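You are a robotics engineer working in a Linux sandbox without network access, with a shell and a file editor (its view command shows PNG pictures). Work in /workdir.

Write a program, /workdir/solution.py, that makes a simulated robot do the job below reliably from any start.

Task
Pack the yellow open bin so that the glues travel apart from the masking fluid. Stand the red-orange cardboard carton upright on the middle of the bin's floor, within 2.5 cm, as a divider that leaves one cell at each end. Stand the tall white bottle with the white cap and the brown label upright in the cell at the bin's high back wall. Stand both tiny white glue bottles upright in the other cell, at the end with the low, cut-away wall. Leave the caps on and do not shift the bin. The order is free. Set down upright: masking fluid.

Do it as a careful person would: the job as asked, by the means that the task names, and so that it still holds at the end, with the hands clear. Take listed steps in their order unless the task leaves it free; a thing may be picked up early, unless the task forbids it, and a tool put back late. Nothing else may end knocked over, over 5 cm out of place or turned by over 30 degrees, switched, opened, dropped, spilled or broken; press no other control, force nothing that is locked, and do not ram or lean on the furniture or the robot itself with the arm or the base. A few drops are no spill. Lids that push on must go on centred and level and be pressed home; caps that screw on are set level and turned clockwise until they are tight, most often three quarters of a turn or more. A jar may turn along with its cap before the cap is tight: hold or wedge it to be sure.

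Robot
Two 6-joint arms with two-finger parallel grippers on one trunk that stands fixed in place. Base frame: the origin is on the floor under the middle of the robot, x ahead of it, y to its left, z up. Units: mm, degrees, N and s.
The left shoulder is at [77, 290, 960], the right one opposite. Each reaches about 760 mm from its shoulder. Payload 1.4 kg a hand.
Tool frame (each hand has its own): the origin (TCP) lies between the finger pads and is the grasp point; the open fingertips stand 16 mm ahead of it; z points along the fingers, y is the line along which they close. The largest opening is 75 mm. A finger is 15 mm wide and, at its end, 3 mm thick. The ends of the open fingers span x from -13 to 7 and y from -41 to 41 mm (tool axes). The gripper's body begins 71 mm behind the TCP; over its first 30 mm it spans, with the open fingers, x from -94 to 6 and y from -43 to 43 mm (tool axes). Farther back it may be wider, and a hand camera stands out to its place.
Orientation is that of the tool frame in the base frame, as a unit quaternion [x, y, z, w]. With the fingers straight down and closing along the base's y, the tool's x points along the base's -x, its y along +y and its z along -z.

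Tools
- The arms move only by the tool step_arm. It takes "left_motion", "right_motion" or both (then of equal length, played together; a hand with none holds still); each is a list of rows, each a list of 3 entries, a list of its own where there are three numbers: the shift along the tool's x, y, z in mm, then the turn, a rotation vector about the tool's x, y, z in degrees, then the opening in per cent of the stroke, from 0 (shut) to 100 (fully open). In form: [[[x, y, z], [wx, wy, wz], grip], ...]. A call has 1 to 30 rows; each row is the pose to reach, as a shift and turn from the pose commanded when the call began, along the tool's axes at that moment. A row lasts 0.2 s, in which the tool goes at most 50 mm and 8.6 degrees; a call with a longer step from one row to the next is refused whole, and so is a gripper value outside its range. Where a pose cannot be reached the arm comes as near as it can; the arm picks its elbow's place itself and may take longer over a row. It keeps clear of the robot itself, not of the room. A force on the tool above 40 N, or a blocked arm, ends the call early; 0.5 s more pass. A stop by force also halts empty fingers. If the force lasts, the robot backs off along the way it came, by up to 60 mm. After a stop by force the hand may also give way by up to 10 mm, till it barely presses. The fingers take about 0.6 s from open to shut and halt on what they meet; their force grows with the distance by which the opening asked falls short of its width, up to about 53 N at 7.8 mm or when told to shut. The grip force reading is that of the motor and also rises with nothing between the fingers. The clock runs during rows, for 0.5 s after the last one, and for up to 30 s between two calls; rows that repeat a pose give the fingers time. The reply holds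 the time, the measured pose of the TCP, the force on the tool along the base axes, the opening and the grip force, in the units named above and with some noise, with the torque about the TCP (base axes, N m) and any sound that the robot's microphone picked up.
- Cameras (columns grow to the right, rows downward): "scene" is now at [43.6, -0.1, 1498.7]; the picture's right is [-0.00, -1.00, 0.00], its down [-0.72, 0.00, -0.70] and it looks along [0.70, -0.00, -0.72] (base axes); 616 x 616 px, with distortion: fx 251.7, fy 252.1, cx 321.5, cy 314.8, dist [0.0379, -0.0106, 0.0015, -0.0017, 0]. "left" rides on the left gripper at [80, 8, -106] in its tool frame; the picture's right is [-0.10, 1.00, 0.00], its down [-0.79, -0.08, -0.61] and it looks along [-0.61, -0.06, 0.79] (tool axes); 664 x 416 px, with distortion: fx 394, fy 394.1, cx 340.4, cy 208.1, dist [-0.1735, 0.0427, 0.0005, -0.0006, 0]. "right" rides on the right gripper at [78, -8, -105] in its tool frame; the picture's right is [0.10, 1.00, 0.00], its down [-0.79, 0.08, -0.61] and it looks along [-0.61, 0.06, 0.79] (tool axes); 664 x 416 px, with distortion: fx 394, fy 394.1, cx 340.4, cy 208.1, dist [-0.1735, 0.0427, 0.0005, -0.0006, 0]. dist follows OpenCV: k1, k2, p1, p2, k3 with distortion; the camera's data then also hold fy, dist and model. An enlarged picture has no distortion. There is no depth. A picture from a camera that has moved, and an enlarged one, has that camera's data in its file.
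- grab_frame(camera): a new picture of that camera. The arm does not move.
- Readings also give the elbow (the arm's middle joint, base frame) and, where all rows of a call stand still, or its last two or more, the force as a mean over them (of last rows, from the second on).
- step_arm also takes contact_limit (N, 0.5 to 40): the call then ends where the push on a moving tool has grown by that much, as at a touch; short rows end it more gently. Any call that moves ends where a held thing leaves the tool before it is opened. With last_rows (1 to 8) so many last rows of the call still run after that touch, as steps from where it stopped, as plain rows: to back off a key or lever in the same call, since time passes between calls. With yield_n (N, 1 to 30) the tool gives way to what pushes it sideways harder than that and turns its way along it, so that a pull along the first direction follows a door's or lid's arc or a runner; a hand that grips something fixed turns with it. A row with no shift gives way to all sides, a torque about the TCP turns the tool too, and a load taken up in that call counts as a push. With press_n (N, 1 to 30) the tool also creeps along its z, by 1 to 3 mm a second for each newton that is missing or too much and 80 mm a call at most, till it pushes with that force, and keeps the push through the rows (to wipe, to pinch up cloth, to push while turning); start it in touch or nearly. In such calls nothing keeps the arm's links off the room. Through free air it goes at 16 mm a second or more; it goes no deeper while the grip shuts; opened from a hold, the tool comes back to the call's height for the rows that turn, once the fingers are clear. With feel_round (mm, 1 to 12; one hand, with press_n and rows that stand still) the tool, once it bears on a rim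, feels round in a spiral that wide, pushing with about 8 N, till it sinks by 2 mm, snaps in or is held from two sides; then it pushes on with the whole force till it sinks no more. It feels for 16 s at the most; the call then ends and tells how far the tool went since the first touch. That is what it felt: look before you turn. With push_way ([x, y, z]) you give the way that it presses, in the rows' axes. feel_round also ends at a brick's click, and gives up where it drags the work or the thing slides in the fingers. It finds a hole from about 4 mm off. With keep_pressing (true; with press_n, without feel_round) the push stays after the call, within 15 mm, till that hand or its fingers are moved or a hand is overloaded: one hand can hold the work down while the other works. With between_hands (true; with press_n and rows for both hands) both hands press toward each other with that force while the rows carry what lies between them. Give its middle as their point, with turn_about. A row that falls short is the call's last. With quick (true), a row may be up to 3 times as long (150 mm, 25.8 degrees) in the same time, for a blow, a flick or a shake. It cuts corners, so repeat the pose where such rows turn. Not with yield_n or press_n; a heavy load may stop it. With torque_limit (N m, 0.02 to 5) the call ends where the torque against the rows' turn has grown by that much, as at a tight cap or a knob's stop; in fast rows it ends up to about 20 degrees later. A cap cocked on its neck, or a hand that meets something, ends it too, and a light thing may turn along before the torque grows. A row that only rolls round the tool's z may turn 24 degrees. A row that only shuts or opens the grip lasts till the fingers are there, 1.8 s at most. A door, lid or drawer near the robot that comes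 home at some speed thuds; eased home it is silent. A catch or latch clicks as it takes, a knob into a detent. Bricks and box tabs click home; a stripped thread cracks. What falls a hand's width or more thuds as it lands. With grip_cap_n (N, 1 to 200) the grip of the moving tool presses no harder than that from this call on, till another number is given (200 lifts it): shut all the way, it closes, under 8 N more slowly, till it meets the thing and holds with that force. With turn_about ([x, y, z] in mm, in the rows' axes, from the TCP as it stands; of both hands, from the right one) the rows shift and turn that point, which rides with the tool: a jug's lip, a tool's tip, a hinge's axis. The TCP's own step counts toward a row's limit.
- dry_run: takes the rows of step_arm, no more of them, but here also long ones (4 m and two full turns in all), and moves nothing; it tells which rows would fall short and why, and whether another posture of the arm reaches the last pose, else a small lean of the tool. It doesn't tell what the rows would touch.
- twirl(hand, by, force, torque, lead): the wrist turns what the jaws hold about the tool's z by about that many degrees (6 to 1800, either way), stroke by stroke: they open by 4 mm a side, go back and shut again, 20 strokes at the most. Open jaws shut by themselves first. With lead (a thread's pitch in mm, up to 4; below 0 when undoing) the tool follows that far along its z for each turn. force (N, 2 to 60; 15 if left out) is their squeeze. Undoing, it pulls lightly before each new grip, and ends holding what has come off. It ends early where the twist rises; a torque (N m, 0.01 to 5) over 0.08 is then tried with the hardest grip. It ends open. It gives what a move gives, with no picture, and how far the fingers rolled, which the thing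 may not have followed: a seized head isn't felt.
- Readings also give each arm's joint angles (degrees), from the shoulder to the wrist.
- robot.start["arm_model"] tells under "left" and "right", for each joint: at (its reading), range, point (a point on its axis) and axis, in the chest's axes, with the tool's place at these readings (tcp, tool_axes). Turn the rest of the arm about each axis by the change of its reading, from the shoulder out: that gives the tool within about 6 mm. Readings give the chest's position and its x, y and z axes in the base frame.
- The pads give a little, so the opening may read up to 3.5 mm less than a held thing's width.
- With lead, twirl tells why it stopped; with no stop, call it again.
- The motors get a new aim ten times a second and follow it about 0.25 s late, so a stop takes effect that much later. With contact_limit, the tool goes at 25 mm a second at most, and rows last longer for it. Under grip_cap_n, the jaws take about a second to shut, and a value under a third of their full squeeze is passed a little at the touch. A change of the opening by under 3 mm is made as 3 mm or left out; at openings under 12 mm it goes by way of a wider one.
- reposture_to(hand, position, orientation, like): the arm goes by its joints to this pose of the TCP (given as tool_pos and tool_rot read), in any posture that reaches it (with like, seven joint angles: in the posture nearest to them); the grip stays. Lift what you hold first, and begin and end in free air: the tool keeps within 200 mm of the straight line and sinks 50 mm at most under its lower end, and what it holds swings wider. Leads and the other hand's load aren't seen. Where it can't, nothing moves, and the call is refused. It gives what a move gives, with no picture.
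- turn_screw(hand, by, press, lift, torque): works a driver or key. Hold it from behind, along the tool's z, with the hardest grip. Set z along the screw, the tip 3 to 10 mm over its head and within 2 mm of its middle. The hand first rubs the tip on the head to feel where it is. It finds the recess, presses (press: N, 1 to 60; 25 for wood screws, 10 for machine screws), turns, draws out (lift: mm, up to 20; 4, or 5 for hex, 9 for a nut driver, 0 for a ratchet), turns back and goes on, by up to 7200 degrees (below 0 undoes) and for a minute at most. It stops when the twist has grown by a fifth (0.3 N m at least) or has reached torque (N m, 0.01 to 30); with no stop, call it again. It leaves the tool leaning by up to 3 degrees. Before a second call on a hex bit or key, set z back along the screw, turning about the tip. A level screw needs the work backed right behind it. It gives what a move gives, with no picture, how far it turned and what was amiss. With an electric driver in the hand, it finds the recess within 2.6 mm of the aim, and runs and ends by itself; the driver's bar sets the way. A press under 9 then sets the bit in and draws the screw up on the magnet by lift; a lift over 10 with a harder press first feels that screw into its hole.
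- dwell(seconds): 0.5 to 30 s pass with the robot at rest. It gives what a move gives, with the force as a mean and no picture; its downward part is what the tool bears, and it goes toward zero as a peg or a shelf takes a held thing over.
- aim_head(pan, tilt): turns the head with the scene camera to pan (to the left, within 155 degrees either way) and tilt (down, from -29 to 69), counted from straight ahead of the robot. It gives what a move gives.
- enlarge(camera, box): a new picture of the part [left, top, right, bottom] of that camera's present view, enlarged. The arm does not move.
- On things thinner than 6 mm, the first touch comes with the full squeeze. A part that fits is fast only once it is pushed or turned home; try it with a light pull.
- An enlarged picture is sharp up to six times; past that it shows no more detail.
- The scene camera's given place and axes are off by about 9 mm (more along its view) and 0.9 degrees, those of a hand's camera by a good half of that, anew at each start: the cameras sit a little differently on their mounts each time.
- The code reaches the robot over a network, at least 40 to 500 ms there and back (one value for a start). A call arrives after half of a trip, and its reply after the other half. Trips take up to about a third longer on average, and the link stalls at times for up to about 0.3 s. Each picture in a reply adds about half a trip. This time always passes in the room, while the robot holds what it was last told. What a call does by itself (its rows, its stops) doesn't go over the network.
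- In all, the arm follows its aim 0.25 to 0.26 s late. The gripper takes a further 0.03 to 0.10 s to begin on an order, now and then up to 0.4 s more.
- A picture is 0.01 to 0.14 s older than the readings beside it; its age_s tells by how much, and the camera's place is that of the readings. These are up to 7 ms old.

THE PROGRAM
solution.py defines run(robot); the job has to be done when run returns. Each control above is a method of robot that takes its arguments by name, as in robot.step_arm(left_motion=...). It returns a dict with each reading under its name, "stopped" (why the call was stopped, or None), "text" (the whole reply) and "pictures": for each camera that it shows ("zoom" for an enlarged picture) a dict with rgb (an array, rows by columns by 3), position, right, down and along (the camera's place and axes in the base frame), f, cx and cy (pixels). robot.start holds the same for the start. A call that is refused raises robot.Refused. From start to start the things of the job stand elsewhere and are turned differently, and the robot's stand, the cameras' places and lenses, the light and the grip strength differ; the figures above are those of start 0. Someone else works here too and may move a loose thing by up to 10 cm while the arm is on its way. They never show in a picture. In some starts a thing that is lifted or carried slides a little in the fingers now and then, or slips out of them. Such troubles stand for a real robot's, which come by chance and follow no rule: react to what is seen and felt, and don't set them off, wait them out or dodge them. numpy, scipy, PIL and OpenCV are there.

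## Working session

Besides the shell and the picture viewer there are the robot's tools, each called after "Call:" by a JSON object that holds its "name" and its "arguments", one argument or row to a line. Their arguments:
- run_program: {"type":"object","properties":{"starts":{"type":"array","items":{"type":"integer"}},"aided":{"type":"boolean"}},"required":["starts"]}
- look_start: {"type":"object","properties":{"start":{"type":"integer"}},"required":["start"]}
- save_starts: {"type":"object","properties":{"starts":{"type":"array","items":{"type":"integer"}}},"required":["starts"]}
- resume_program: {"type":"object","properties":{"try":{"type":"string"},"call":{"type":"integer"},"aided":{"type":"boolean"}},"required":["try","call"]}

Start 0 reads:
clock: 0.0
left_tool_pos: [311.9, 116.9, 957.9]
left_tool_rot: [0.002, 1.0, -0.004, 0.0]
left_contact_force: [-0.9, 0.6, 0.0]
left_ft_torque: [0.04, -0.02, -0.03]
left_width: 75.0
left_finger_force: 0.1
left_joint angles: [31.6, 16.5, 0.0, 90.7, 72.5, 89.6, 31.4]
left_elbow: [141.1, 249.9, 1213.0]
right_tool_pos: [246.5, -482.3, 1020.5]
right_tool_rot: [0.001, 1.0, -0.005, -0.001]
right_contact_force: [0.5, 0.4, 0.3]
right_ft_torque: [-0.03, -0.01, -0.04]
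right_width: 75.0
right_finger_force: 0.1
right_joint angles: [-38.0, 5.1, 0.0, 90.1, 84.6, 90.5, -37.9]
right_elbow: [93.9, -326.7, 1223.2]
chest position: [0.1, 0.2, 959.8]
chest axes: [[1.0, -0.0002, 0.0], [0.0002, 1.0, 0.0], [0.0, 0.0, 1.0]]
head pan, tilt: [-0.1, 45.8]
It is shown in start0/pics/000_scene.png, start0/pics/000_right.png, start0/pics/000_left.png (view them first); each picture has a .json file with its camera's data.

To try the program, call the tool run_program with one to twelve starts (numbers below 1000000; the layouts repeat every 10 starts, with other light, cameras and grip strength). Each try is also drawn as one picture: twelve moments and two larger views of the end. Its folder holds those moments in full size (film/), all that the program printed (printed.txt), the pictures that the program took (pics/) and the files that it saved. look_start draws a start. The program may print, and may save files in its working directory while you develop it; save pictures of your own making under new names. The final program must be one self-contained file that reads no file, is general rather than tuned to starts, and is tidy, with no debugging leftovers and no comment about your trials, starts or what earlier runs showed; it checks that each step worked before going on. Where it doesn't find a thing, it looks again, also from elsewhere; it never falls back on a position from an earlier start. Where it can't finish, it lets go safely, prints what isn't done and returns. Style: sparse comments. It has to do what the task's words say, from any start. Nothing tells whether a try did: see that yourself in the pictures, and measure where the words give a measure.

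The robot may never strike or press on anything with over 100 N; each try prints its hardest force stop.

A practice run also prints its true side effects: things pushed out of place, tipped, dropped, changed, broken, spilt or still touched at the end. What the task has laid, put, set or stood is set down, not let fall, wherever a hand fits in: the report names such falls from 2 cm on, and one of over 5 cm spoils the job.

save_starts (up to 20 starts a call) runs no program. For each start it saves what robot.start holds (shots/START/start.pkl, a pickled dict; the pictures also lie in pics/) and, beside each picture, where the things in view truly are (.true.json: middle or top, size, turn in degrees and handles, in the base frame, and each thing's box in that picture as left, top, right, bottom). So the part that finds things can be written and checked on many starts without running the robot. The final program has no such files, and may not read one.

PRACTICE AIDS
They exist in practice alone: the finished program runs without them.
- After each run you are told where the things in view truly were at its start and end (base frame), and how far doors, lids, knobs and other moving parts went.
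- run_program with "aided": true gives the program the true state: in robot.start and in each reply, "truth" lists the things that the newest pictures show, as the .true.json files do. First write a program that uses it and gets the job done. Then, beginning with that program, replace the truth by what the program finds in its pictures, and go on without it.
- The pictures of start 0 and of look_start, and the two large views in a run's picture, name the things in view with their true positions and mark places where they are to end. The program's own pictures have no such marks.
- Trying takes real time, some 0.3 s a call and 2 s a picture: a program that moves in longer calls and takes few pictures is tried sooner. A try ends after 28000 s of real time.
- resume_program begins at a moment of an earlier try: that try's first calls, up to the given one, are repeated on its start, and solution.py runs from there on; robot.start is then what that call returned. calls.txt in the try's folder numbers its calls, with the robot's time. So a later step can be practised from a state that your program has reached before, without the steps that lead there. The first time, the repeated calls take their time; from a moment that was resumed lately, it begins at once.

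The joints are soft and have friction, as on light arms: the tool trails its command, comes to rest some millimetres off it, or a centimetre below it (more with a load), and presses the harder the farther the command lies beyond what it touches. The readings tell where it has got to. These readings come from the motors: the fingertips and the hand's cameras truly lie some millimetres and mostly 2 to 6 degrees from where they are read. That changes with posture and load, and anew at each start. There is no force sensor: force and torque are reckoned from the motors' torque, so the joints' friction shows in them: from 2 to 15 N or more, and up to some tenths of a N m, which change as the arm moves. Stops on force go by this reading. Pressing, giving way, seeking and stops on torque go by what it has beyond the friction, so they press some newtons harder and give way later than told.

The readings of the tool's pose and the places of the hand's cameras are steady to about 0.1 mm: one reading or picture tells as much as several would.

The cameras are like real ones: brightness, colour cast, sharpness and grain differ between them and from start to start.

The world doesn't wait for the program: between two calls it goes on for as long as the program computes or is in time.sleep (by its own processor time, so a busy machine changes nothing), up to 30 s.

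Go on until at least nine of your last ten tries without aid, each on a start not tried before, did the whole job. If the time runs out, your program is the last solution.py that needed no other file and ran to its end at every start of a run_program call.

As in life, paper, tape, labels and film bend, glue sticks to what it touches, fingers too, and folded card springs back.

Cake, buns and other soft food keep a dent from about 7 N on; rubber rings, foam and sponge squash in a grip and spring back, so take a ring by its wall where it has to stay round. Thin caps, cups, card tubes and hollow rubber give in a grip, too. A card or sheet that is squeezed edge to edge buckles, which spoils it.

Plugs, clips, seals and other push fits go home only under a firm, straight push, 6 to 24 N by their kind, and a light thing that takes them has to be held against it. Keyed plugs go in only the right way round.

```bash
cd /workdir; ls -laR . | head -50; cat start0/pics/*.json; nproc; free -g; python3 -c "import cv2, scipy, numpy, sys; print(cv2.__version__, scipy.__version__, numpy.__version__, sys.version)"; pip list 2>/dev/null
```

```text
.:
total 16
drwxr-xr-x  4 agent agent 4096 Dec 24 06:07 .
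drwxr-xr-x 22 root  root  4096 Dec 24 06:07 ..
drwxr-xr-x  2 agent agent 4096 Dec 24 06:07 pics
drwxr-xr-x  3 agent agent 4096 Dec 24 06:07 start0

./pics:
total 8
drwxr-xr-x 2 agent agent 4096 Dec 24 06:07 .
drwxr-xr-x 4 agent agent 4096 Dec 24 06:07 ..

./start0:
total 12
drwxr-xr-x 3 agent agent 4096 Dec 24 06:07 .
drwxr-xr-x 4 agent agent 4096 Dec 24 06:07 ..
drwxr-xr-x 2 agent agent 4096 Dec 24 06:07 pics

./start0/pics:
total 1216
drwxr-xr-x 2 agent agent   4096 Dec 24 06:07 .
drwxr-xr-x 3 agent agent   4096 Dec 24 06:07 ..
-rw-r--r-- 1 agent agent    276 Jan  1  1970 000_left.json
-rw-r--r-- 1 agent agent 400965 Jan  1  1970 000_left.png
-rw-r--r-- 1 agent agent    277 Jan  1  1970 000_right.json
-rw-r--r-- 1 agent agent 337247 Jan  1  1970 000_right.png
-rw-r--r-- 1 agent agent    269 Jan  1  1970 000_scene.json
-rw-r--r-- 1 agent agent 479318 Jan  1  1970 000_scene.png
{"position": [232.8, 126.4, 1062.7], "right": [0.1038, 0.9946, -0.0091], "down": [0.7873, -0.0766, 0.6118], "along": [0.6078, -0.0707, -0.791], "f": 394.0, "cx": 340.4, "cy": 208.1, "fy": 394.1, "dist": [-0.1735, 0.0427, 0.0005, -0.0006, 0], "model": "radial", "age_s": 0.027}{"position": [168.4, -488.4, 1125.3], "right": [-0.0929, 0.9956, -0.0099], "down": [0.7894, 0.0797, 0.6087], "along": [0.6068, 0.0487, -0.7933], "f": 394.0, "cx": 340.4, "cy": 208.1, "fy": 394.1, "dist": [-0.1735, 0.0427, 0.0005, -0.0006, 0], "model": "radial", "age_s": 0.019}{"position": [43.6, -0.1, 1498.7], "right": [-0.002, -1.0, 0.0], "down": [-0.7169, 0.0014, -0.6972], "along": [0.6972, -0.0014, -0.7169], "f": 251.7, "cx": 321.5, "cy": 314.8, "fy": 252.1, "dist": [0.0379, -0.0106, 0.0015, -0.0017, 0], "model": "radial", "age_s": 0.04}2
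               total        used        free      shared  buff/cache   available
Mem:               3           0           3           0           0           3
Swap:              0           0           0
4.12.0 1.16.1 2.3.5 3.13.15 (main, Aug  5 2026, 12:25:43) [GCC 15.3.0]
```

View /workdir/start0/pics/000_scene.png

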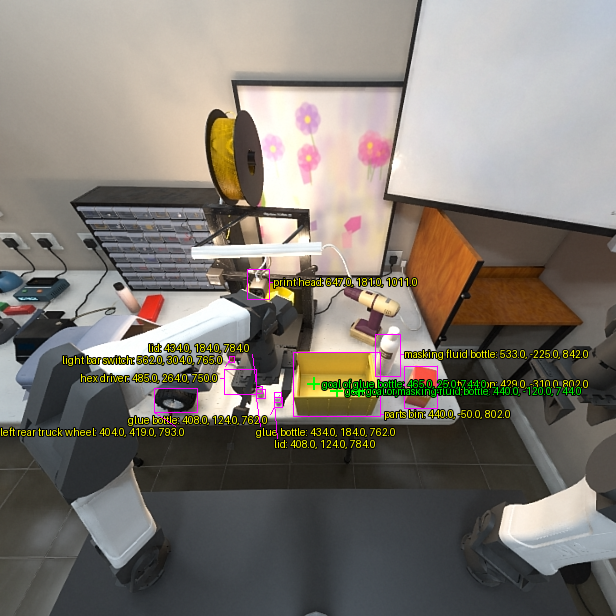

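View /workdir/start0/pics/000_left.png

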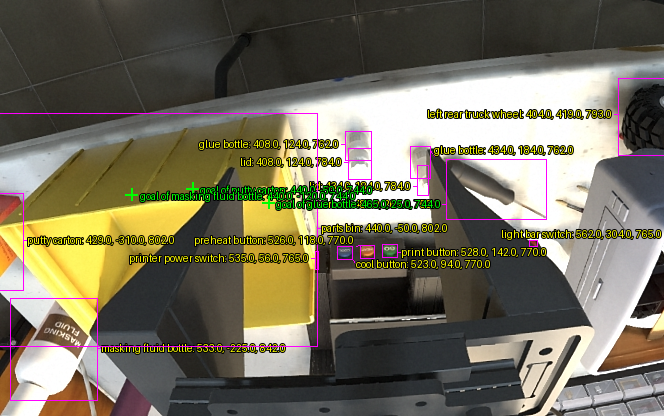

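View /workdir/start0/pics/000_right.png

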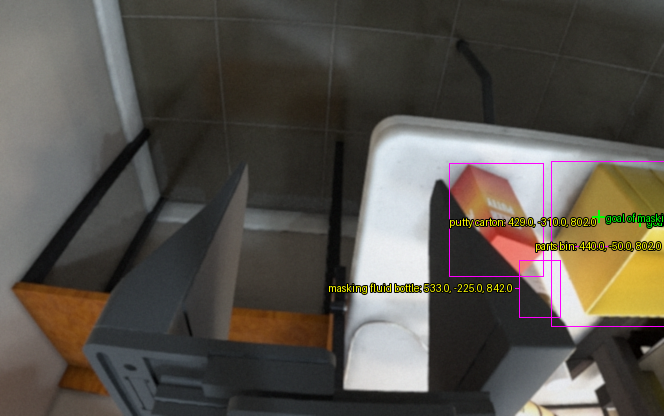

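Call:
{"name": "save_starts", "arguments": {
  "starts": [0,1,2,3,4,5,6,7,8,9,10,11,12,13,14,15,16,17,18,19]
}}

```text
shots/0: start.pkl, pics/000_scene.true.json, pics/000_right.true.json, pics/000_left.true.json
shots/1: start.pkl, pics/000_scene.true.json, pics/000_right.true.json, pics/000_left.true.json
shots/2: start.pkl, pics/000_scene.true.json, pics/000_right.true.json, pics/000_left.true.json
shots/3: start.pkl, pics/000_scene.true.json, pics/000_right.true.json, pics/000_left.true.json
shots/4: start.pkl, pics/000_scene.true.json, pics/000_right.true.json, pics/000_left.true.json
shots/5: start.pkl, pics/000_scene.true.json, pics/000_right.true.json, pics/000_left.true.json
shots/6: start.pkl, pics/000_scene.true.json, pics/000_right.true.json, pics/000_left.true.json
shots/7: start.pkl, pics/000_scene.true.json, pics/000_right.true.json, pics/000_left.true.json
shots/8: start.pkl, pics/000_scene.true.json, pics/000_right.true.json, pics/000_left.true.json
shots/9: start.pkl, pics/000_scene.true.json, pics/000_right.true.json, pics/000_left.true.json
shots/10: start.pkl, pics/000_scene.true.json, pics/000_right.true.json, pics/000_left.true.json
shots/11: start.pkl, pics/000_scene.true.json, pics/000_right.true.json, pics/000_left.true.json
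shots/12: start.pkl, pics/000_scene.true.json, pics/000_right.true.json, pics/000_left.true.json
shots/13: start.pkl, pics/000_scene.true.json, pics/000_right.true.json, pics/000_left.true.json
shots/14: start.pkl, pics/000_scene.true.json, pics/000_right.true.json, pics/000_left.true.json
shots/15: start.pkl, pics/000_scene.true.json, pics/000_right.true.json, pics/000_left.true.json
shots/16: start.pkl, pics/000_scene.true.json, pics/000_right.true.json, pics/000_left.true.json
shots/17: start.pkl, pics/000_scene.true.json, pics/000_right.true.json, pics/000_left.true.json
shots/18: start.pkl, pics/000_scene.true.json, pics/000_right.true.json, pics/000_left.true.json
shots/19: start.pkl, pics/000_scene.true.json, pics/000_right.true.json, pics/000_left.true.json
```

```bash
cd /workdir; ls shots/0 shots/0/pics; cat shots/0/pics/000_scene.true.json; echo; python3 -c "
import pickle
s=pickle.load(open('shots/0/start.pkl','rb'))
for k,v in s.items():
    if k=='pictures':
        for c,p in v.items():
            print(c,{a:(b if a!='rgb' else b.shape) for a,b in p.items()})
    else: print(k,':',v)
"
```

```text
shots/0:
pics
start.pkl

shots/0/pics:
000_left.json
000_left.png
000_left.true.json
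000_right.json
000_right.png
000_right.true.json
000_scene.json
000_scene.png
000_scene.true.json
{"time_s": 0.0, "things": [{"name": "putty carton", "centre": [429.0, -310.0, 802.0], "size": [60.0, 60.0, 125.0], "yaw": -17.0, "tilt": 0, "foot_top_z": [740.0, 865.0], "box": [404, 366, 437, 408]}, {"name": "parts bin", "top": [440.0, -50.0, 744.0], "size": [136.0, 221.0], "yaw": 180.0}, {"name": "masking fluid bottle", "centre": [533.0, -225.0, 842.0], "size": [56.0, 56.0, 204.0], "yaw": -96.0, "tilt": 0, "foot_top_z": [740.0, 944.0], "box": [375, 334, 400, 376]}, {"name": "glue bottle", "centre": [408.0, 124.0, 762.0], "size": [22.0, 22.0, 44.0], "yaw": -90.0, "tilt": 0, "foot_top_z": [740.0, 784.0], "box": [274, 397, 282, 407]}, {"name": "glue bottle", "centre": [434.0, 184.0, 762.0], "size": [22.0, 22.0, 44.0], "yaw": -90.0, "tilt": 0, "foot_top_z": [740.0, 784.0], "box": [256, 389, 265, 398]}, {"name": "lid", "centre": [408.0, 124.0, 784.0], "size": [20.0, 19.0, 24.0], "yaw": -90.0, "tilt": 0, "foot_top_z": [772.0, 796.0], "box": [274, 392, 281, 402]}, {"name": "lid", "centre": [434.0, 184.0, 784.0], "size": [20.0, 19.0, 24.0], "yaw": -90.0, "tilt": 0, "foot_top_z": [772.0, 796.0], "box": [256, 386, 262, 393]}, {"name": "parts bin", "centre": [440.0, -50.0, 802.0], "size": [150.0, 235.0, 125.0], "yaw": 180.0, "tilt": 0, "foot_top_z": [740.0, 865.0], "handles": [[440.0, 64.0, 805.0]], "box": [293, 352, 380, 416]}, {"name": "cool button", "centre": [523.0, 94.0, 770.0], "moves": "slides", "axis": [0.99, -0.1, 0.0], "now": -0.0, "shut_open": [0.0, 3.0]}, {"name": "preheat button", "centre": [526.0, 118.0, 770.0], "moves": "slides", "axis": [0.99, -0.1, 0.0], "now": -0.0, "shut_open": [0.0, 3.0]}, {"name": "print button", "centre": [528.0, 142.0, 770.0], "moves": "slides",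 "axis": [0.99, -0.1, 0.0], "now": -0.0, "shut_open": [0.0, 3.0]}, {"name": "hex driver", "centre": [485.0, 264.0, 750.0], "size": [143.0, 21.0, 21.0], "yaw": 54.0, "tilt": 0, "foot_top_z": [740.0, 761.0], "box": [224, 369, 256, 394]}, {"name": "printer power switch", "centre": [535.0, 56.0, 765.0], "moves": "turns", "axis": [0.1, 0.99, 0.0], "pivot": [538.0, 55.0, 764.0], "now": 12.0, "shut_open": [-12.0, 12.0]}, {"name": "print head", "centre": [647.0, 181.0, 1011.0], "moves": "slides", "axis": [-0.1, -0.99, 0.0], "now": -0.0, "shut_open": [-90.0, 30.0], "box": [247, 269, 269, 299]}, {"name": "left rear truck wheel", "centre": [404.0, 419.0, 793.0], "moves": "turns", "axis": [-1.0, 0.0, 0.0], "pivot": [404.0, 419.0, 793.0], "now": 0.0, "shut_open": [0.0, 360.0], "box": [154, 388, 197, 412]}, {"name": "light bar switch", "centre": [562.0, 304.0, 765.0], "moves": "turns", "axis": [0.1, 0.99, 0.0], "pivot": [564.0, 304.0, 764.0], "now": 12.0, "shut_open": [-12.0, 12.0], "box": [229, 356, 234, 362]}]}
stopped : None
text : clock: 0.0
left_tool_pos: [311.9, 116.9, 957.9]
left_tool_rot: [0.002, 1.0, -0.004, 0.0]
left_contact_force: [-0.9, 0.6, 0.0]
left_ft_torque: [0.04, -0.02, -0.03]
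left_width: 75.0
left_finger_force: 0.1
left_joint angles: [31.6, 16.5, 0.0, 90.7, 72.5, 89.6, 31.4]
left_elbow: [141.1, 249.9, 1213.0]
right_tool_pos: [246.5, -482.3, 1020.5]
right_tool_rot: [0.001, 1.0, -0.005, -0.001]
right_contact_force: [0.5, 0.4, 0.3]
right_ft_torque: [-0.03, -0.01, -0.04]
right_width: 75.0
right_finger_force: 0.1
right_joint angles: [-38.0, 5.1, 0.0, 90.1, 84.6, 90.5, -37.9]
right_elbow: [93.9, -326.7, 1223.2]
chest position: [0.1, 0.2, 959.8]
chest axes: [[1.0, -0.0002, 0.0], [0.0002, 1.0, 0.0], [0.0, 0.0, 1.0]]
head pan, tilt: [-0.1, 45.8]
clock : 0.0
left_tool_pos : [311.9, 116.9, 957.9]
left_tool_rot : [0.002, 1.0, -0.004, 0.0]
left_contact_force : [-0.9, 0.6, 0.0]
left_ft_torque : [0.04, -0.02, -0.03]
left_width : 75.0
left_finger_force : 0.1
left_joint angles : [31.6, 16.5, 0.0, 90.7, 72.5, 89.6, 31.4]
left_elbow : [141.1, 249.9, 1213.0]
right_tool_pos : [246.5, -482.3, 1020.5]
right_tool_rot : [0.001, 1.0, -0.005, -0.001]
right_contact_force : [0.5, 0.4, 0.3]
right_ft_torque : [-0.03, -0.01, -0.04]
right_width : 75.0
right_finger_force : 0.1
right_joint angles : [-38.0, 5.1, 0.0, 90.1, 84.6, 90.5, -37.9]
right_elbow : [93.9, -326.7, 1223.2]
chest position : [0.1, 0.2, 959.8]
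chest axes : [[1.0, -0.0002, 0.0], [0.0002, 1.0, 0.0], [0.0, 0.0, 1.0]]
head pan, tilt : [-0.1, 45.8]
scene {'position': array([ 4.3600e+01, -1.0000e-01,  1.4987e+03]), 'right': array([-0.002, -1.   ,  0.   ]), 'down': array([-0.7169,  0.0014, -0.6972]), 'along': array([ 0.6972, -0.0014, -0.7169]), 'f': 251.7, 'cx': 321.5, 'cy': 314.8, 'fy': 252.1, 'dist': array([ 0.0379, -0.0106,  0.0015, -0.0017,  0.    ]), 'model': 'radial', 'age_s': 0.04, 'rgb': (616, 616, 3)}
right {'position': array([ 168.4, -488.4, 1125.3]), 'right': array([-0.0929,  0.9956, -0.0099]), 'down': array([0.7894, 0.0797, 0.6087]), 'along': array([ 0.6068,  0.0487, -0.7933]), 'f': 394.0, 'cx': 340.4, 'cy': 208.1, 'fy': 394.1, 'dist': array([-0.1735,  0.0427,  0.0005, -0.0006,  0.    ]), 'model': 'radial', 'age_s': 0.019, 'rgb': (416, 664, 3)}
left {'position': array([ 232.8,  126.4, 1062.7]), 'right': array([ 0.1038,  0.9946, -0.0091]), 'down': array([ 0.7873, -0.0766,  0.6118]), 'along': array([ 0.6078, -0.0707, -0.791 ]), 'f': 394.0, 'cx': 340.4, 'cy': 208.1, 'fy': 394.1, 'dist': array([-0.1735,  0.0427,  0.0005, -0.0006,  0.    ]), 'model': 'radial', 'age_s': 0.027, 'rgb': (416, 664, 3)}
arm_model : {'left': {'at': [31.59, 16.48, 0.0, 90.68, 72.54, 89.56, 31.36], 'range': [[-148.0, 173.0], [-88.0, 118.0], [0.0, 0.0], [2.0, 175.0], [-88.0, 88.0], [2.0, 178.0], [-118.0, 118.0]], 'point': [[60.0, 300.0, -40.9], [77.0, 289.5, 0.0], [77.0, 289.5, 0.0], [140.8, 250.3, 253.2], [355.3, 118.4, 238.2], [389.3, 97.5, 164.4], [355.7, 117.9, 128.9]], 'axis': [[0.0, 0.0, -1.0], [0.5238, 0.8518, 0.0], [0.0, 0.0, 0.0], [0.5238, 0.8518, 0.0], [0.5238, 0.8518, 0.0], [0.8518, -0.5238, 0.0051], [-0.0003, 0.0092, 1.0]], 'slides': [False, False, False, False, False, False, False], 'tcp': [311.7, 116.8, -2.1], 'tool_axes':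 [[-1.0, 0.0041, -0.0003], [0.0041, 1.0, -0.0092], [0.0003, -0.0092, -1.0]]}, 'right': {'at': [-38.05, 5.07, 0.0, 90.05, 84.59, 90.52, -37.91], 'range': [[-148.0, 173.0], [-88.0, 118.0], [0.0, 0.0], [2.0, 175.0], [-88.0, 88.0], [2.0, 178.0], [-118.0, 118.0]], 'point': [[60.0, -300.0, -40.9], [75.8, -312.3, 0.0], [75.8, -312.3, 0.0], [94.1, -326.7, 263.0], [290.5, -480.4, 300.9], [321.9, -505.0, 227.1], [290.7, -481.0, 191.6]], 'axis': [[0.0, 0.0, 1.0], [0.6163, 0.7875, 0.0], [0.0, 0.0, 0.0], [0.6163, 0.7875, 0.0], [0.6163, 0.7875, 0.0], [-0.7875, 0.6163, -0.0051], [-0.0016, -0.0103, -0.9999]], 'slides': [False, False, False, False, False, False, False], 'tcp': [246.5, -482.2, 60.6], 'tool_axes': [[-1.0, 0.0024, 0.0016], [0.0024, 0.9999, -0.0103], [-0.0016, -0.0103, -0.9999]]}}
```

```bash
cd /workdir; python3 -c "
import pickle,json
for i in range(20):
    s=pickle.load(open(f'shots/{i}/start.pkl','rb'))
    t={}
    print('---',i, s['left_tool_pos'], s['right_tool_pos'], s['chest position'], s['head pan, tilt'], s['pictures']['scene']['position'], s['pictures']['scene']['f'],s['pictures']['left']['f'])
    seen=[]
    for c in ['scene','left','right']:
        for th in json.load(open(f'shots/{i}/pics/000_{c}.true.json'))['things']:
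            th=dict(th); th.pop('box',None)
            if th in seen: continue
            seen.append(th)
    for th in seen:
        if 'moves' in th and th['name'] not in ('preheat button',): continue
        if th['name']=='lid': continue
        print('   ',th['name'],th.get('centre',th.get('top')),th.get('size'),th.get('yaw'),th.get('tilt'),th.get('foot_top_z'),th.get('handles',''))
"
```

```text
--- 0 [311.9, 116.9, 957.9] [246.5, -482.3, 1020.5] [0.1, 0.2, 959.8] [-0.1, 45.8] [ 4.3600e+01 -1.0000e-01  1.4987e+03] 251.7 394.0
    putty carton [429.0, -310.0, 802.0] [60.0, 60.0, 125.0] -17.0 0 [740.0, 865.0] 
    parts bin [440.0, -50.0, 744.0] [136.0, 221.0] 180.0 None None 
    masking fluid bottle [533.0, -225.0, 842.0] [56.0, 56.0, 204.0] -96.0 0 [740.0, 944.0] 
    glue bottle [408.0, 124.0, 762.0] [22.0, 22.0, 44.0] -90.0 0 [740.0, 784.0] 
    glue bottle [434.0, 184.0, 762.0] [22.0, 22.0, 44.0] -90.0 0 [740.0, 784.0] 
    parts bin [440.0, -50.0, 802.0] [150.0, 235.0, 125.0] 180.0 0 [740.0, 865.0] [[440.0, 64.0, 805.0]]
    preheat button [526.0, 118.0, 770.0] None None None None 
    hex driver [485.0, 264.0, 750.0] [143.0, 21.0, 21.0] 54.0 0 [740.0, 761.0] 
--- 1 [321.3, 86.0, 958.6] [306.1, -544.0, 957.9] [0.0, 0.0, 959.9] [-6.5, 54.0] [  34.1   -9.1 1486.5] 313.6 394.0
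    putty carton [433.0, -232.0, 802.0] [60.0, 60.0, 125.0] -117.0 0 [740.0, 865.0] 
    parts bin [440.0, -50.0, 744.0] [136.0, 221.0] 180.0 None None 
    masking fluid bottle [557.0, -257.0, 842.0] [56.0, 56.0, 204.0] 89.0 0 [740.0, 944.0] 
    glue bottle [408.0, 124.0, 762.0] [22.0, 22.0, 44.0] -90.0 0 [740.0, 784.0] 
    glue bottle [434.0, 184.0, 762.0] [22.0, 22.0, 44.0] -90.0 0 [740.0, 784.0] 
    parts bin [440.0, -50.0, 802.0] [150.0, 235.0, 125.0] 180.0 0 [740.0, 865.0] [[440.0, 64.0, 805.0]]
    preheat button [526.0, 118.0, 770.0] None None None None 
    hex driver [485.0, 264.0, 750.0] [143.0, 21.0, 21.0] 54.0 0 [740.0, 761.0] 
--- 2 [321.4, 91.3, 958.1] [247.2, -486.3, 956.3] [-0.0, 0.0, 960.1] [-8.6, 55.7] [  31.7  -11.7 1484.1] 293.6 394.0
    putty carton [403.0, -349.0, 802.0] [60.0, 60.0, 125.0] -119.0 0 [740.0, 865.0] 
    parts bin [390.0, -50.0, 744.0] [136.0, 221.0] 180.0 None None 
    masking fluid bottle [516.0, -155.0, 842.0] [56.0, 56.0, 204.0] -90.0 0 [740.0, 944.0] 
    glue bottle [358.0, 124.0, 762.0] [22.0, 22.0, 44.0] -90.0 0 [740.0, 784.0] 
    glue bottle [384.0, 184.0, 762.0] [22.0, 22.0, 44.0] -90.0 0 [740.0, 784.0] 
    parts bin [390.0, -50.0, 802.0] [150.0, 235.0, 125.0] 180.0 0 [740.0, 865.0] [[390.0, 64.0, 805.0]]
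    preheat button [476.0, 118.0, 770.0] None None None None 
    hex driver [435.0, 264.0, 750.0] [143.0, 21.0, 21.0] 54.0 0 [740.0, 761.0] 
    pleated test print [638.0, 162.0, 913.0] [170.0, 127.0, 155.0] -89.0 0 [835.0, 990.0] 
--- 3 [283.6, 174.5, 1005.7] [286.6, -423.7, 953.3] [-0.1, 0.0, 960.1] [5.5, 56.0] [  31.8    7.4 1483.7] 281.7 394.0
    putty carton [496.0, -180.0, 802.0] [60.0, 60.0, 125.0] 17.0 0 [740.0, 865.0] 
    parts bin [432.0, 76.0, 744.0] [136.0, 221.0] -180.0 None None 
    masking fluid bottle [566.0, -55.0, 842.0] [56.0, 56.0, 204.0] -90.0 0 [740.0, 944.0] 
    glue bottle [408.0, 224.0, 762.0] [22.0, 22.0, 44.0] -90.0 0 [740.0, 784.0] 
    glue bottle [434.0, 284.0, 762.0] [22.0, 22.0, 44.0] -90.0 0 [740.0, 784.0] 
    parts bin [432.0, 76.0, 802.0] [150.0, 235.0, 125.0] -180.0 0 [740.0, 865.0] [[431.0, 190.0, 805.0]]
    preheat button [526.0, 218.0, 770.0] None None None None 
    hex driver [485.0, 364.0, 750.0] [143.0, 21.0, 21.0] 54.0 0 [740.0, 761.0] 
    needle file [571.0, 58.0, 745.0] [125.0, 16.0, 11.0] 96.0 0 [740.0, 751.0] 
--- 4 [292.4, 164.1, 995.1] [267.3, -455.3, 1018.8] [0.0, -0.1, 960.0] [4.0, 50.7] [  38.3    5.9 1491.3] 287.8 394.0
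    putty carton [517.0, -239.0, 802.0] [60.0, 60.0, 125.0] -105.0 0 [740.0, 865.0] 
    parts bin [440.0, 0.0, 744.0] [136.0, 221.0] 180.0 None None 
    masking fluid bottle [559.0, -123.0, 842.0] [56.0, 56.0, 204.0] -2.0 0 [740.0, 944.0] 
    glue bottle [408.0, 174.0, 762.0] [22.0, 22.0, 44.0] -90.0 0 [740.0, 784.0] 
    glue bottle [434.0, 234.0, 762.0] [22.0, 22.0, 44.0] -90.0 0 [740.0, 784.0] 
    parts bin [440.0, 0.0, 802.0] [150.0, 235.0, 125.0] 180.0 0 [740.0, 865.0] [[440.0, 114.0, 805.0]]
    preheat button [526.0, 168.0, 770.0] None None None None 
    hex driver [485.0, 314.0, 750.0] [143.0, 21.0, 21.0] 54.0 0 [740.0, 761.0] 
--- 5 [305.8, 133.5, 1001.5] [264.4, -460.7, 956.3] [0.1, 0.0, 960.1] [1.3, 55.8] [  32.5    1.8 1484. ] 295.5 394.0
    putty carton [489.0, -226.0, 802.0] [60.0, 60.0, 125.0] -1.0 0 [740.0, 865.0] 
    parts bin [476.0, -4.0, 744.0] [136.0, 221.0] -178.0 None None 
    masking fluid bottle [606.0, -214.0, 842.0] [56.0, 56.0, 204.0] 156.0 0 [740.0, 944.0] 
    glue bottle [458.0, 174.0, 762.0] [22.0, 22.0, 44.0] -90.0 0 [740.0, 784.0] 
    glue bottle [484.0, 234.0, 762.0] [22.0, 22.0, 44.0] -90.0 0 [740.0, 784.0] 
    parts bin [476.0, -4.0, 802.0] [150.0, 235.0, 125.0] -178.0 0 [740.0, 865.0] [[471.0, 110.0, 805.0]]
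    preheat button [576.0, 168.0, 770.0] None None None None 
    hex driver [535.0, 314.0, 750.0] [143.0, 21.0, 21.0] 54.0 0 [740.0, 761.0] 
--- 6 [354.7, 243.6, 956.8] [323.3, -85.2, 958.0] [-0.0, 0.2, 959.9] [1.4, 59.0] [  28.3    1.8 1479.8] 306.9 394.0
    putty carton [459.0, -228.0, 802.0] [60.0, 60.0, 125.0] -4.0 0 [740.0, 865.0] 
    parts bin [440.0, 50.0, 744.0] [136.0, 221.0] 180.0 None None 
    masking fluid bottle [532.0, -123.0, 842.0] [56.0, 56.0, 204.0] 176.0 0 [740.0, 944.0] 
    glue bottle [408.0, 224.0, 762.0] [22.0, 22.0, 44.0] -90.0 0 [740.0, 784.0] 
    glue bottle [434.0, 284.0, 762.0] [22.0, 22.0, 44.0] -90.0 0 [740.0, 784.0] 
    parts bin [440.0, 50.0, 802.0] [150.0, 235.0, 125.0] 180.0 0 [740.0, 865.0] [[440.0, 164.0, 805.0]]
    preheat button [526.0, 218.0, 770.0] None None None None 
    hex driver [485.0, 364.0, 750.0] [143.0, 21.0, 21.0] 54.0 0 [740.0, 761.0] 
--- 7 [263.7, 66.7, 991.1] [299.0, -146.9, 979.3] [-0.1, -0.1, 960.2] [-5.2, 54.6] [  33.6   -7.2 1485.7] 266.6 394.0
    putty carton [470.0, -345.0, 802.0] [60.0, 60.0, 125.0] 110.0 0 [740.0, 865.0] 
    parts bin [440.0, -50.0, 744.0] [136.0, 221.0] 180.0 None None 
    masking fluid bottle [550.0, -215.0, 842.0] [56.0, 56.0, 204.0] 95.0 0 [740.0, 944.0] 
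    glue bottle [408.0, 124.0, 762.0] [22.0, 22.0, 44.0] -90.0 0 [740.0, 784.0] 
    glue bottle [434.0, 184.0, 762.0] [22.0, 22.0, 44.0] -90.0 0 [740.0, 784.0] 
    parts bin [440.0, -50.0, 802.0] [150.0, 235.0, 125.0] 180.0 0 [740.0, 865.0] [[440.0, 64.0, 805.0]]
    preheat button [526.0, 118.0, 770.0] None None None None 
    hex driver [485.0, 264.0, 750.0] [143.0, 21.0, 21.0] 54.0 0 [740.0, 761.0] 
    cordless drill [675.0, -201.0, 870.0] [148.0, 60.0, 172.0] -123.0 0 [784.0, 956.0] 
--- 8 [299.7, 144.3, 1011.4] [313.8, -112.4, 957.5] [-0.1, 0.1, 959.8] [-6.4, 62.9] [  22.6   -7.8 1474.8] 240.2 394.0
    putty carton [491.0, -291.0, 802.0] [60.0, 60.0, 125.0] -70.0 0 [740.0, 865.0] 
    parts bin [440.0, 0.0, 744.0] [136.0, 221.0] 180.0 None None 
    masking fluid bottle [566.0, -161.0, 842.0] [56.0, 56.0, 204.0] 2.0 0 [740.0, 944.0] 
    glue bottle [408.0, 174.0, 762.0] [22.0, 22.0, 44.0] -90.0 0 [740.0, 784.0] 
    glue bottle [434.0, 234.0, 762.0] [22.0, 22.0, 44.0] -90.0 0 [740.0, 784.0] 
    parts bin [440.0, 0.0, 802.0] [150.0, 235.0, 125.0] 180.0 0 [740.0, 865.0] [[440.0, 114.0, 805.0]]
    preheat button [526.0, 168.0, 770.0] None None None None 
    hex driver [485.0, 314.0, 750.0] [143.0, 21.0, 21.0] 54.0 0 [740.0, 761.0] 
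    cordless drill [675.0, -151.0, 870.0] [148.0, 60.0, 172.0] -123.0 0 [784.0, 956.0] 
    pleated test print [688.0, 212.0, 913.0] [170.0, 127.0, 155.0] -89.0 0 [835.0, 990.0] 
--- 9 [368.2, 214.5, 956.1] [278.4, -437.0, 954.7] [0.1, -0.1, 960.1] [5.9, 57.4] [  30.     7.8 1481.8] 256.7 394.0
    putty carton [432.0, -231.0, 802.0] [60.0, 60.0, 125.0] 8.0 0 [740.0, 865.0] 
    parts bin [397.0, 45.0, 744.0] [136.0, 221.0] -176.0 None None 
    masking fluid bottle [487.0, -156.0, 842.0] [56.0, 56.0, 204.0] -89.0 0 [740.0, 944.0] 
    glue bottle [358.0, 224.0, 762.0] [22.0, 22.0, 44.0] -90.0 0 [740.0, 784.0] 
    glue bottle [384.0, 284.0, 762.0] [22.0, 22.0, 44.0] -90.0 0 [740.0, 784.0] 
    preheat button [476.0, 218.0, 770.0] None None None None 
    hex driver [435.0, 364.0, 750.0] [143.0, 21.0, 21.0] 54.0 0 [740.0, 761.0] 
    parts bin [397.0, 45.0, 802.0] [150.0, 235.0, 125.0] -176.0 0 [740.0, 865.0] [[388.0, 159.0, 805.0]]
    pleated test print [638.0, 262.0, 913.0] [170.0, 127.0, 155.0] -89.0 0 [835.0, 990.0] 
--- 10 [266.5, 54.9, 995.9] [246.3, -482.2, 1009.7] [0.1, 0.1, 960.0] [-8.4, 61.1] [  24.8  -10.4 1477.1] 250.0 394.0
    putty carton [429.0, -310.0, 802.0] [60.0, 60.0, 125.0] -17.0 0 [740.0, 865.0] 
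    parts bin [440.0, -50.0, 744.0] [136.0, 221.0] 180.0 None None 
    masking fluid bottle [533.0, -225.0, 842.0] [56.0, 56.0, 204.0] -96.0 0 [740.0, 944.0] 
    glue bottle [408.0, 124.0, 762.0] [22.0, 22.0, 44.0] -90.0 0 [740.0, 784.0] 
    glue bottle [434.0, 184.0, 762.0] [22.0, 22.0, 44.0] -90.0 0 [740.0, 784.0] 
    parts bin [440.0, -50.0, 802.0] [150.0, 235.0, 125.0] 180.0 0 [740.0, 865.0] [[440.0, 64.0, 805.0]]
    preheat button [526.0, 118.0, 770.0] None None None None 
    hex driver [485.0, 264.0, 750.0] [143.0, 21.0, 21.0] 54.0 0 [740.0, 761.0] 
    pleated test print [688.0, 162.0, 913.0] [170.0, 127.0, 155.0] -89.0 0 [835.0, 990.0] 
--- 11 [326.0, 77.0, 957.5] [299.1, -146.0, 1022.7] [0.1, -0.0, 959.9] [-8.7, 48.1] [  40.2  -13.2 1495.1] 242.1 394.0
    putty carton [433.0, -232.0, 802.0] [60.0, 60.0, 125.0] -117.0 0 [740.0, 865.0] 
    parts bin [440.0, -50.0, 744.0] [136.0, 221.0] 180.0 None None 
    masking fluid bottle [557.0, -257.0, 842.0] [56.0, 56.0, 204.0] 89.0 0 [740.0, 944.0] 
    glue bottle [408.0, 124.0, 762.0] [22.0, 22.0, 44.0] -90.0 0 [740.0, 784.0] 
    glue bottle [434.0, 184.0, 762.0] [22.0, 22.0, 44.0] -90.0 0 [740.0, 784.0] 
    parts bin [440.0, -50.0, 802.0] [150.0, 235.0, 125.0] 180.0 0 [740.0, 865.0] [[440.0, 64.0, 805.0]]
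    preheat button [526.0, 118.0, 770.0] None None None None 
    hex driver [485.0, 264.0, 750.0] [143.0, 21.0, 21.0] 54.0 0 [740.0, 761.0] 
    pleated test print [688.0, 162.0, 913.0] [170.0, 127.0, 155.0] -89.0 0 [835.0, 990.0] 
--- 12 [318.4, 96.0, 958.2] [296.6, -152.1, 1003.6] [-0.0, 0.1, 959.9] [-15.4, 64.0] [  19.   -17.9 1473.6] 293.6 394.0
    putty carton [403.0, -349.0, 802.0] [60.0, 60.0, 125.0] -119.0 0 [740.0, 865.0] 
    parts bin [390.0, -50.0, 744.0] [136.0, 221.0] 180.0 None None 
    masking fluid bottle [516.0, -155.0, 842.0] [56.0, 56.0, 204.0] -90.0 0 [740.0, 944.0] 
    glue bottle [358.0, 124.0, 762.0] [22.0, 22.0, 44.0] -90.0 0 [740.0, 784.0] 
    glue bottle [384.0, 184.0, 762.0] [22.0, 22.0, 44.0] -90.0 0 [740.0, 784.0] 
    parts bin [390.0, -50.0, 802.0] [150.0, 235.0, 125.0] 180.0 0 [740.0, 865.0] [[390.0, 64.0, 805.0]]
    preheat button [476.0, 118.0, 770.0] None None None None 
    hex driver [435.0, 264.0, 750.0] [143.0, 21.0, 21.0] 54.0 0 [740.0, 761.0] 
    pleated test print [638.0, 162.0, 913.0] [170.0, 127.0, 155.0] -89.0 0 [835.0, 990.0] 
--- 13 [281.5, 177.1, 1009.8] [287.0, -424.1, 989.1] [-0.1, 0.0, 960.1] [-1.0, 62.5] [ 2.3600e+01 -1.2000e+00  1.4753e+03] 307.5 394.0
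    putty carton [496.0, -180.0, 802.0] [60.0, 60.0, 125.0] 17.0 0 [740.0, 865.0] 
    parts bin [432.0, 76.0, 744.0] [136.0, 221.0] -180.0 None None 
    masking fluid bottle [566.0, -55.0, 842.0] [56.0, 56.0, 204.0] -90.0 0 [740.0, 944.0] 
    glue bottle [408.0, 224.0, 762.0] [22.0, 22.0, 44.0] -90.0 0 [740.0, 784.0] 
    glue bottle [434.0, 284.0, 762.0] [22.0, 22.0, 44.0] -90.0 0 [740.0, 784.0] 
    parts bin [432.0, 76.0, 802.0] [150.0, 235.0, 125.0] -180.0 0 [740.0, 865.0] [[431.0, 190.0, 805.0]]
    preheat button [526.0, 218.0, 770.0] None None None None 
    hex driver [485.0, 364.0, 750.0] [143.0, 21.0, 21.0] 54.0 0 [740.0, 761.0] 
    needle file [571.0, 58.0, 745.0] [125.0, 16.0, 11.0] 96.0 0 [740.0, 751.0] 
--- 14 [314.4, 115.0, 990.1] [269.9, -457.9, 976.9] [-0.1, -0.1, 959.9] [-4.1, 61.1] [  25.4   -5.1 1477.1] 257.6 394.0
    putty carton [517.0, -239.0, 802.0] [60.0, 60.0, 125.0] -105.0 0 [740.0, 865.0] 
    parts bin [440.0, 0.0, 744.0] [136.0, 221.0] 180.0 None None 
    masking fluid bottle [559.0, -123.0, 842.0] [56.0, 56.0, 204.0] -2.0 0 [740.0, 944.0] 
    glue bottle [408.0, 174.0, 762.0] [22.0, 22.0, 44.0] -90.0 0 [740.0, 784.0] 
    glue bottle [434.0, 234.0, 762.0] [22.0, 22.0, 44.0] -90.0 0 [740.0, 784.0] 
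    parts bin [440.0, 0.0, 802.0] [150.0, 235.0, 125.0] 180.0 0 [740.0, 865.0] [[440.0, 114.0, 805.0]]
    preheat button [526.0, 168.0, 770.0] None None None None 
    hex driver [485.0, 314.0, 750.0] [143.0, 21.0, 21.0] 54.0 0 [740.0, 761.0] 
    needle file [571.0, 8.0, 745.0] [125.0, 16.0, 11.0] 96.0 0 [740.0, 751.0] 
    pleated test print [688.0, 212.0, 913.0] [170.0, 127.0, 155.0] -89.0 0 [835.0, 990.0] 
--- 15 [347.7, 189.3, 958.1] [265.4, -461.5, 976.9] [-0.3, -0.1, 960.0] [-5.9, 57.9] [  29.3   -7.9 1481.1] 316.7 394.0
    putty carton [489.0, -226.0, 802.0] [60.0, 60.0, 125.0] -1.0 0 [740.0, 865.0] 
    parts bin [476.0, -4.0, 744.0] [136.0, 221.0] -178.0 None None 
    masking fluid bottle [606.0, -214.0, 842.0] [56.0, 56.0, 204.0] 156.0 0 [740.0, 944.0] 
    glue bottle [458.0, 174.0, 762.0] [22.0, 22.0, 44.0] -90.0 0 [740.0, 784.0] 
    glue bottle [484.0, 234.0, 762.0] [22.0, 22.0, 44.0] -90.0 0 [740.0, 784.0] 
    hex driver [535.0, 314.0, 750.0] [143.0, 21.0, 21.0] 54.0 0 [740.0, 761.0] 
    preheat button [576.0, 168.0, 770.0] None None None None 
    parts bin [476.0, -4.0, 802.0] [150.0, 235.0, 125.0] -178.0 0 [740.0, 865.0] [[471.0, 110.0, 805.0]]
    pleated test print [738.0, 212.0, 913.0] [170.0, 127.0, 155.0] -89.0 0 [835.0, 990.0] 
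--- 16 [280.4, 180.4, 1001.7] [266.1, -61.8, 988.7] [0.1, -0.0, 959.9] [3.7, 52.2] [  36.5    5.4 1489.1] 283.0 394.0
    putty carton [459.0, -228.0, 802.0] [60.0, 60.0, 125.0] -4.0 0 [740.0, 865.0] 
    parts bin [440.0, 50.0, 744.0] [136.0, 221.0] 180.0 None None 
    masking fluid bottle [532.0, -123.0, 842.0] [56.0, 56.0, 204.0] 176.0 0 [740.0, 944.0] 
    glue bottle [408.0, 224.0, 762.0] [22.0, 22.0, 44.0] -90.0 0 [740.0, 784.0] 
    glue bottle [434.0, 284.0, 762.0] [22.0, 22.0, 44.0] -90.0 0 [740.0, 784.0] 
    parts bin [440.0, 50.0, 802.0] [150.0, 235.0, 125.0] 180.0 0 [740.0, 865.0] [[440.0, 164.0, 805.0]]
    preheat button [526.0, 218.0, 770.0] None None None None 
    hex driver [485.0, 364.0, 750.0] [143.0, 21.0, 21.0] 54.0 0 [740.0, 761.0] 
    cordless drill [675.0, -101.0, 870.0] [148.0, 60.0, 172.0] -123.0 0 [784.0, 956.0] 
--- 17 [320.6, 88.9, 958.2] [352.6, -174.6, 957.1] [-0.2, -0.1, 960.1] [-16.5, 53.9] [  31.4  -23.  1486.6] 285.2 394.0
    putty carton [470.0, -345.0, 802.0] [60.0, 60.0, 125.0] 110.0 0 [740.0, 865.0] 
    parts bin [440.0, -50.0, 744.0] [136.0, 221.0] 180.0 None None 
    masking fluid bottle [550.0, -215.0, 842.0] [56.0, 56.0, 204.0] 95.0 0 [740.0, 944.0] 
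    glue bottle [408.0, 124.0, 762.0] [22.0, 22.0, 44.0] -90.0 0 [740.0, 784.0] 
    glue bottle [434.0, 184.0, 762.0] [22.0, 22.0, 44.0] -90.0 0 [740.0, 784.0] 
    parts bin [440.0, -50.0, 802.0] [150.0, 235.0, 125.0] 180.0 0 [740.0, 865.0] [[440.0, 64.0, 805.0]]
    preheat button [526.0, 118.0, 770.0] None None None None 
    hex driver [485.0, 264.0, 750.0] [143.0, 21.0, 21.0] 54.0 0 [740.0, 761.0] 
    cordless drill [675.0, -201.0, 870.0] [148.0, 60.0, 172.0] -123.0 0 [784.0, 956.0] 
--- 18 [308.8, 128.4, 957.5] [264.9, -462.4, 993.7] [-0.0, -0.1, 960.0] [-12.5, 61.7] [  23.1  -15.3 1476.3] 267.0 394.0
    putty carton [491.0, -291.0, 802.0] [60.0, 60.0, 125.0] -70.0 0 [740.0, 865.0] 
    parts bin [440.0, 0.0, 744.0] [136.0, 221.0] 180.0 None None 
    masking fluid bottle [566.0, -161.0, 842.0] [56.0, 56.0, 204.0] 2.0 0 [740.0, 944.0] 
    glue bottle [408.0, 174.0, 762.0] [22.0, 22.0, 44.0] -90.0 0 [740.0, 784.0] 
    glue bottle [434.0, 234.0, 762.0] [22.0, 22.0, 44.0] -90.0 0 [740.0, 784.0] 
    parts bin [440.0, 0.0, 802.0] [150.0, 235.0, 125.0] 180.0 0 [740.0, 865.0] [[440.0, 114.0, 805.0]]
    preheat button [526.0, 168.0, 770.0] None None None None 
    hex driver [485.0, 314.0, 750.0] [143.0, 21.0, 21.0] 54.0 0 [740.0, 761.0] 
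--- 19 [299.4, 141.6, 1017.0] [280.2, -439.6, 955.8] [-0.1, -0.1, 960.0] [5.5, 61.2] [  25.1    6.8 1477. ] 239.7 394.0
    putty carton [432.0, -231.0, 802.0] [60.0, 60.0, 125.0] 8.0 0 [740.0, 865.0] 
    parts bin [397.0, 45.0, 744.0] [136.0, 221.0] -176.0 None None 
    masking fluid bottle [487.0, -156.0, 842.0] [56.0, 56.0, 204.0] -89.0 0 [740.0, 944.0] 
    glue bottle [358.0, 224.0, 762.0] [22.0, 22.0, 44.0] -90.0 0 [740.0, 784.0] 
    glue bottle [384.0, 284.0, 762.0] [22.0, 22.0, 44.0] -90.0 0 [740.0, 784.0] 
    parts bin [397.0, 45.0, 802.0] [150.0, 235.0, 125.0] -176.0 0 [740.0, 865.0] [[388.0, 159.0, 805.0]]
    hex driver [435.0, 364.0, 750.0] [143.0, 21.0, 21.0] 54.0 0 [740.0, 761.0] 
    pleated test print [638.0, 262.0, 913.0] [170.0, 127.0, 155.0] -89.0 0 [835.0, 990.0] 
```

```bash
cd /workdir; mkdir -p dev; python3 -c "
import cv2,numpy as np,pickle
ims=[]
for i in range(10):
    s=pickle.load(open(f'shots/{i}/start.pkl','rb'))
    im=s['pictures']['scene']['rgb'][:,:,::-1]
    im=cv2.resize(im[240:470,130:500],None,fx=2,fy=2,interpolation=cv2.INTER_CUBIC)
    cv2.putText(im,str(i),(5,25),0,1,(0,255,0),2)
    ims.append(im)
cv2.imwrite('dev/m0.png',np.vstack([np.hstack(ims[0:2]),np.hstack(ims[2:4]),np.hstack(ims[4:6])]))
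cv2.imwrite('dev/m1.png',np.vstack([np.hstack(ims[6:8]),np.hstack(ims[8:10])]))
"
```

```text
(no output)
```

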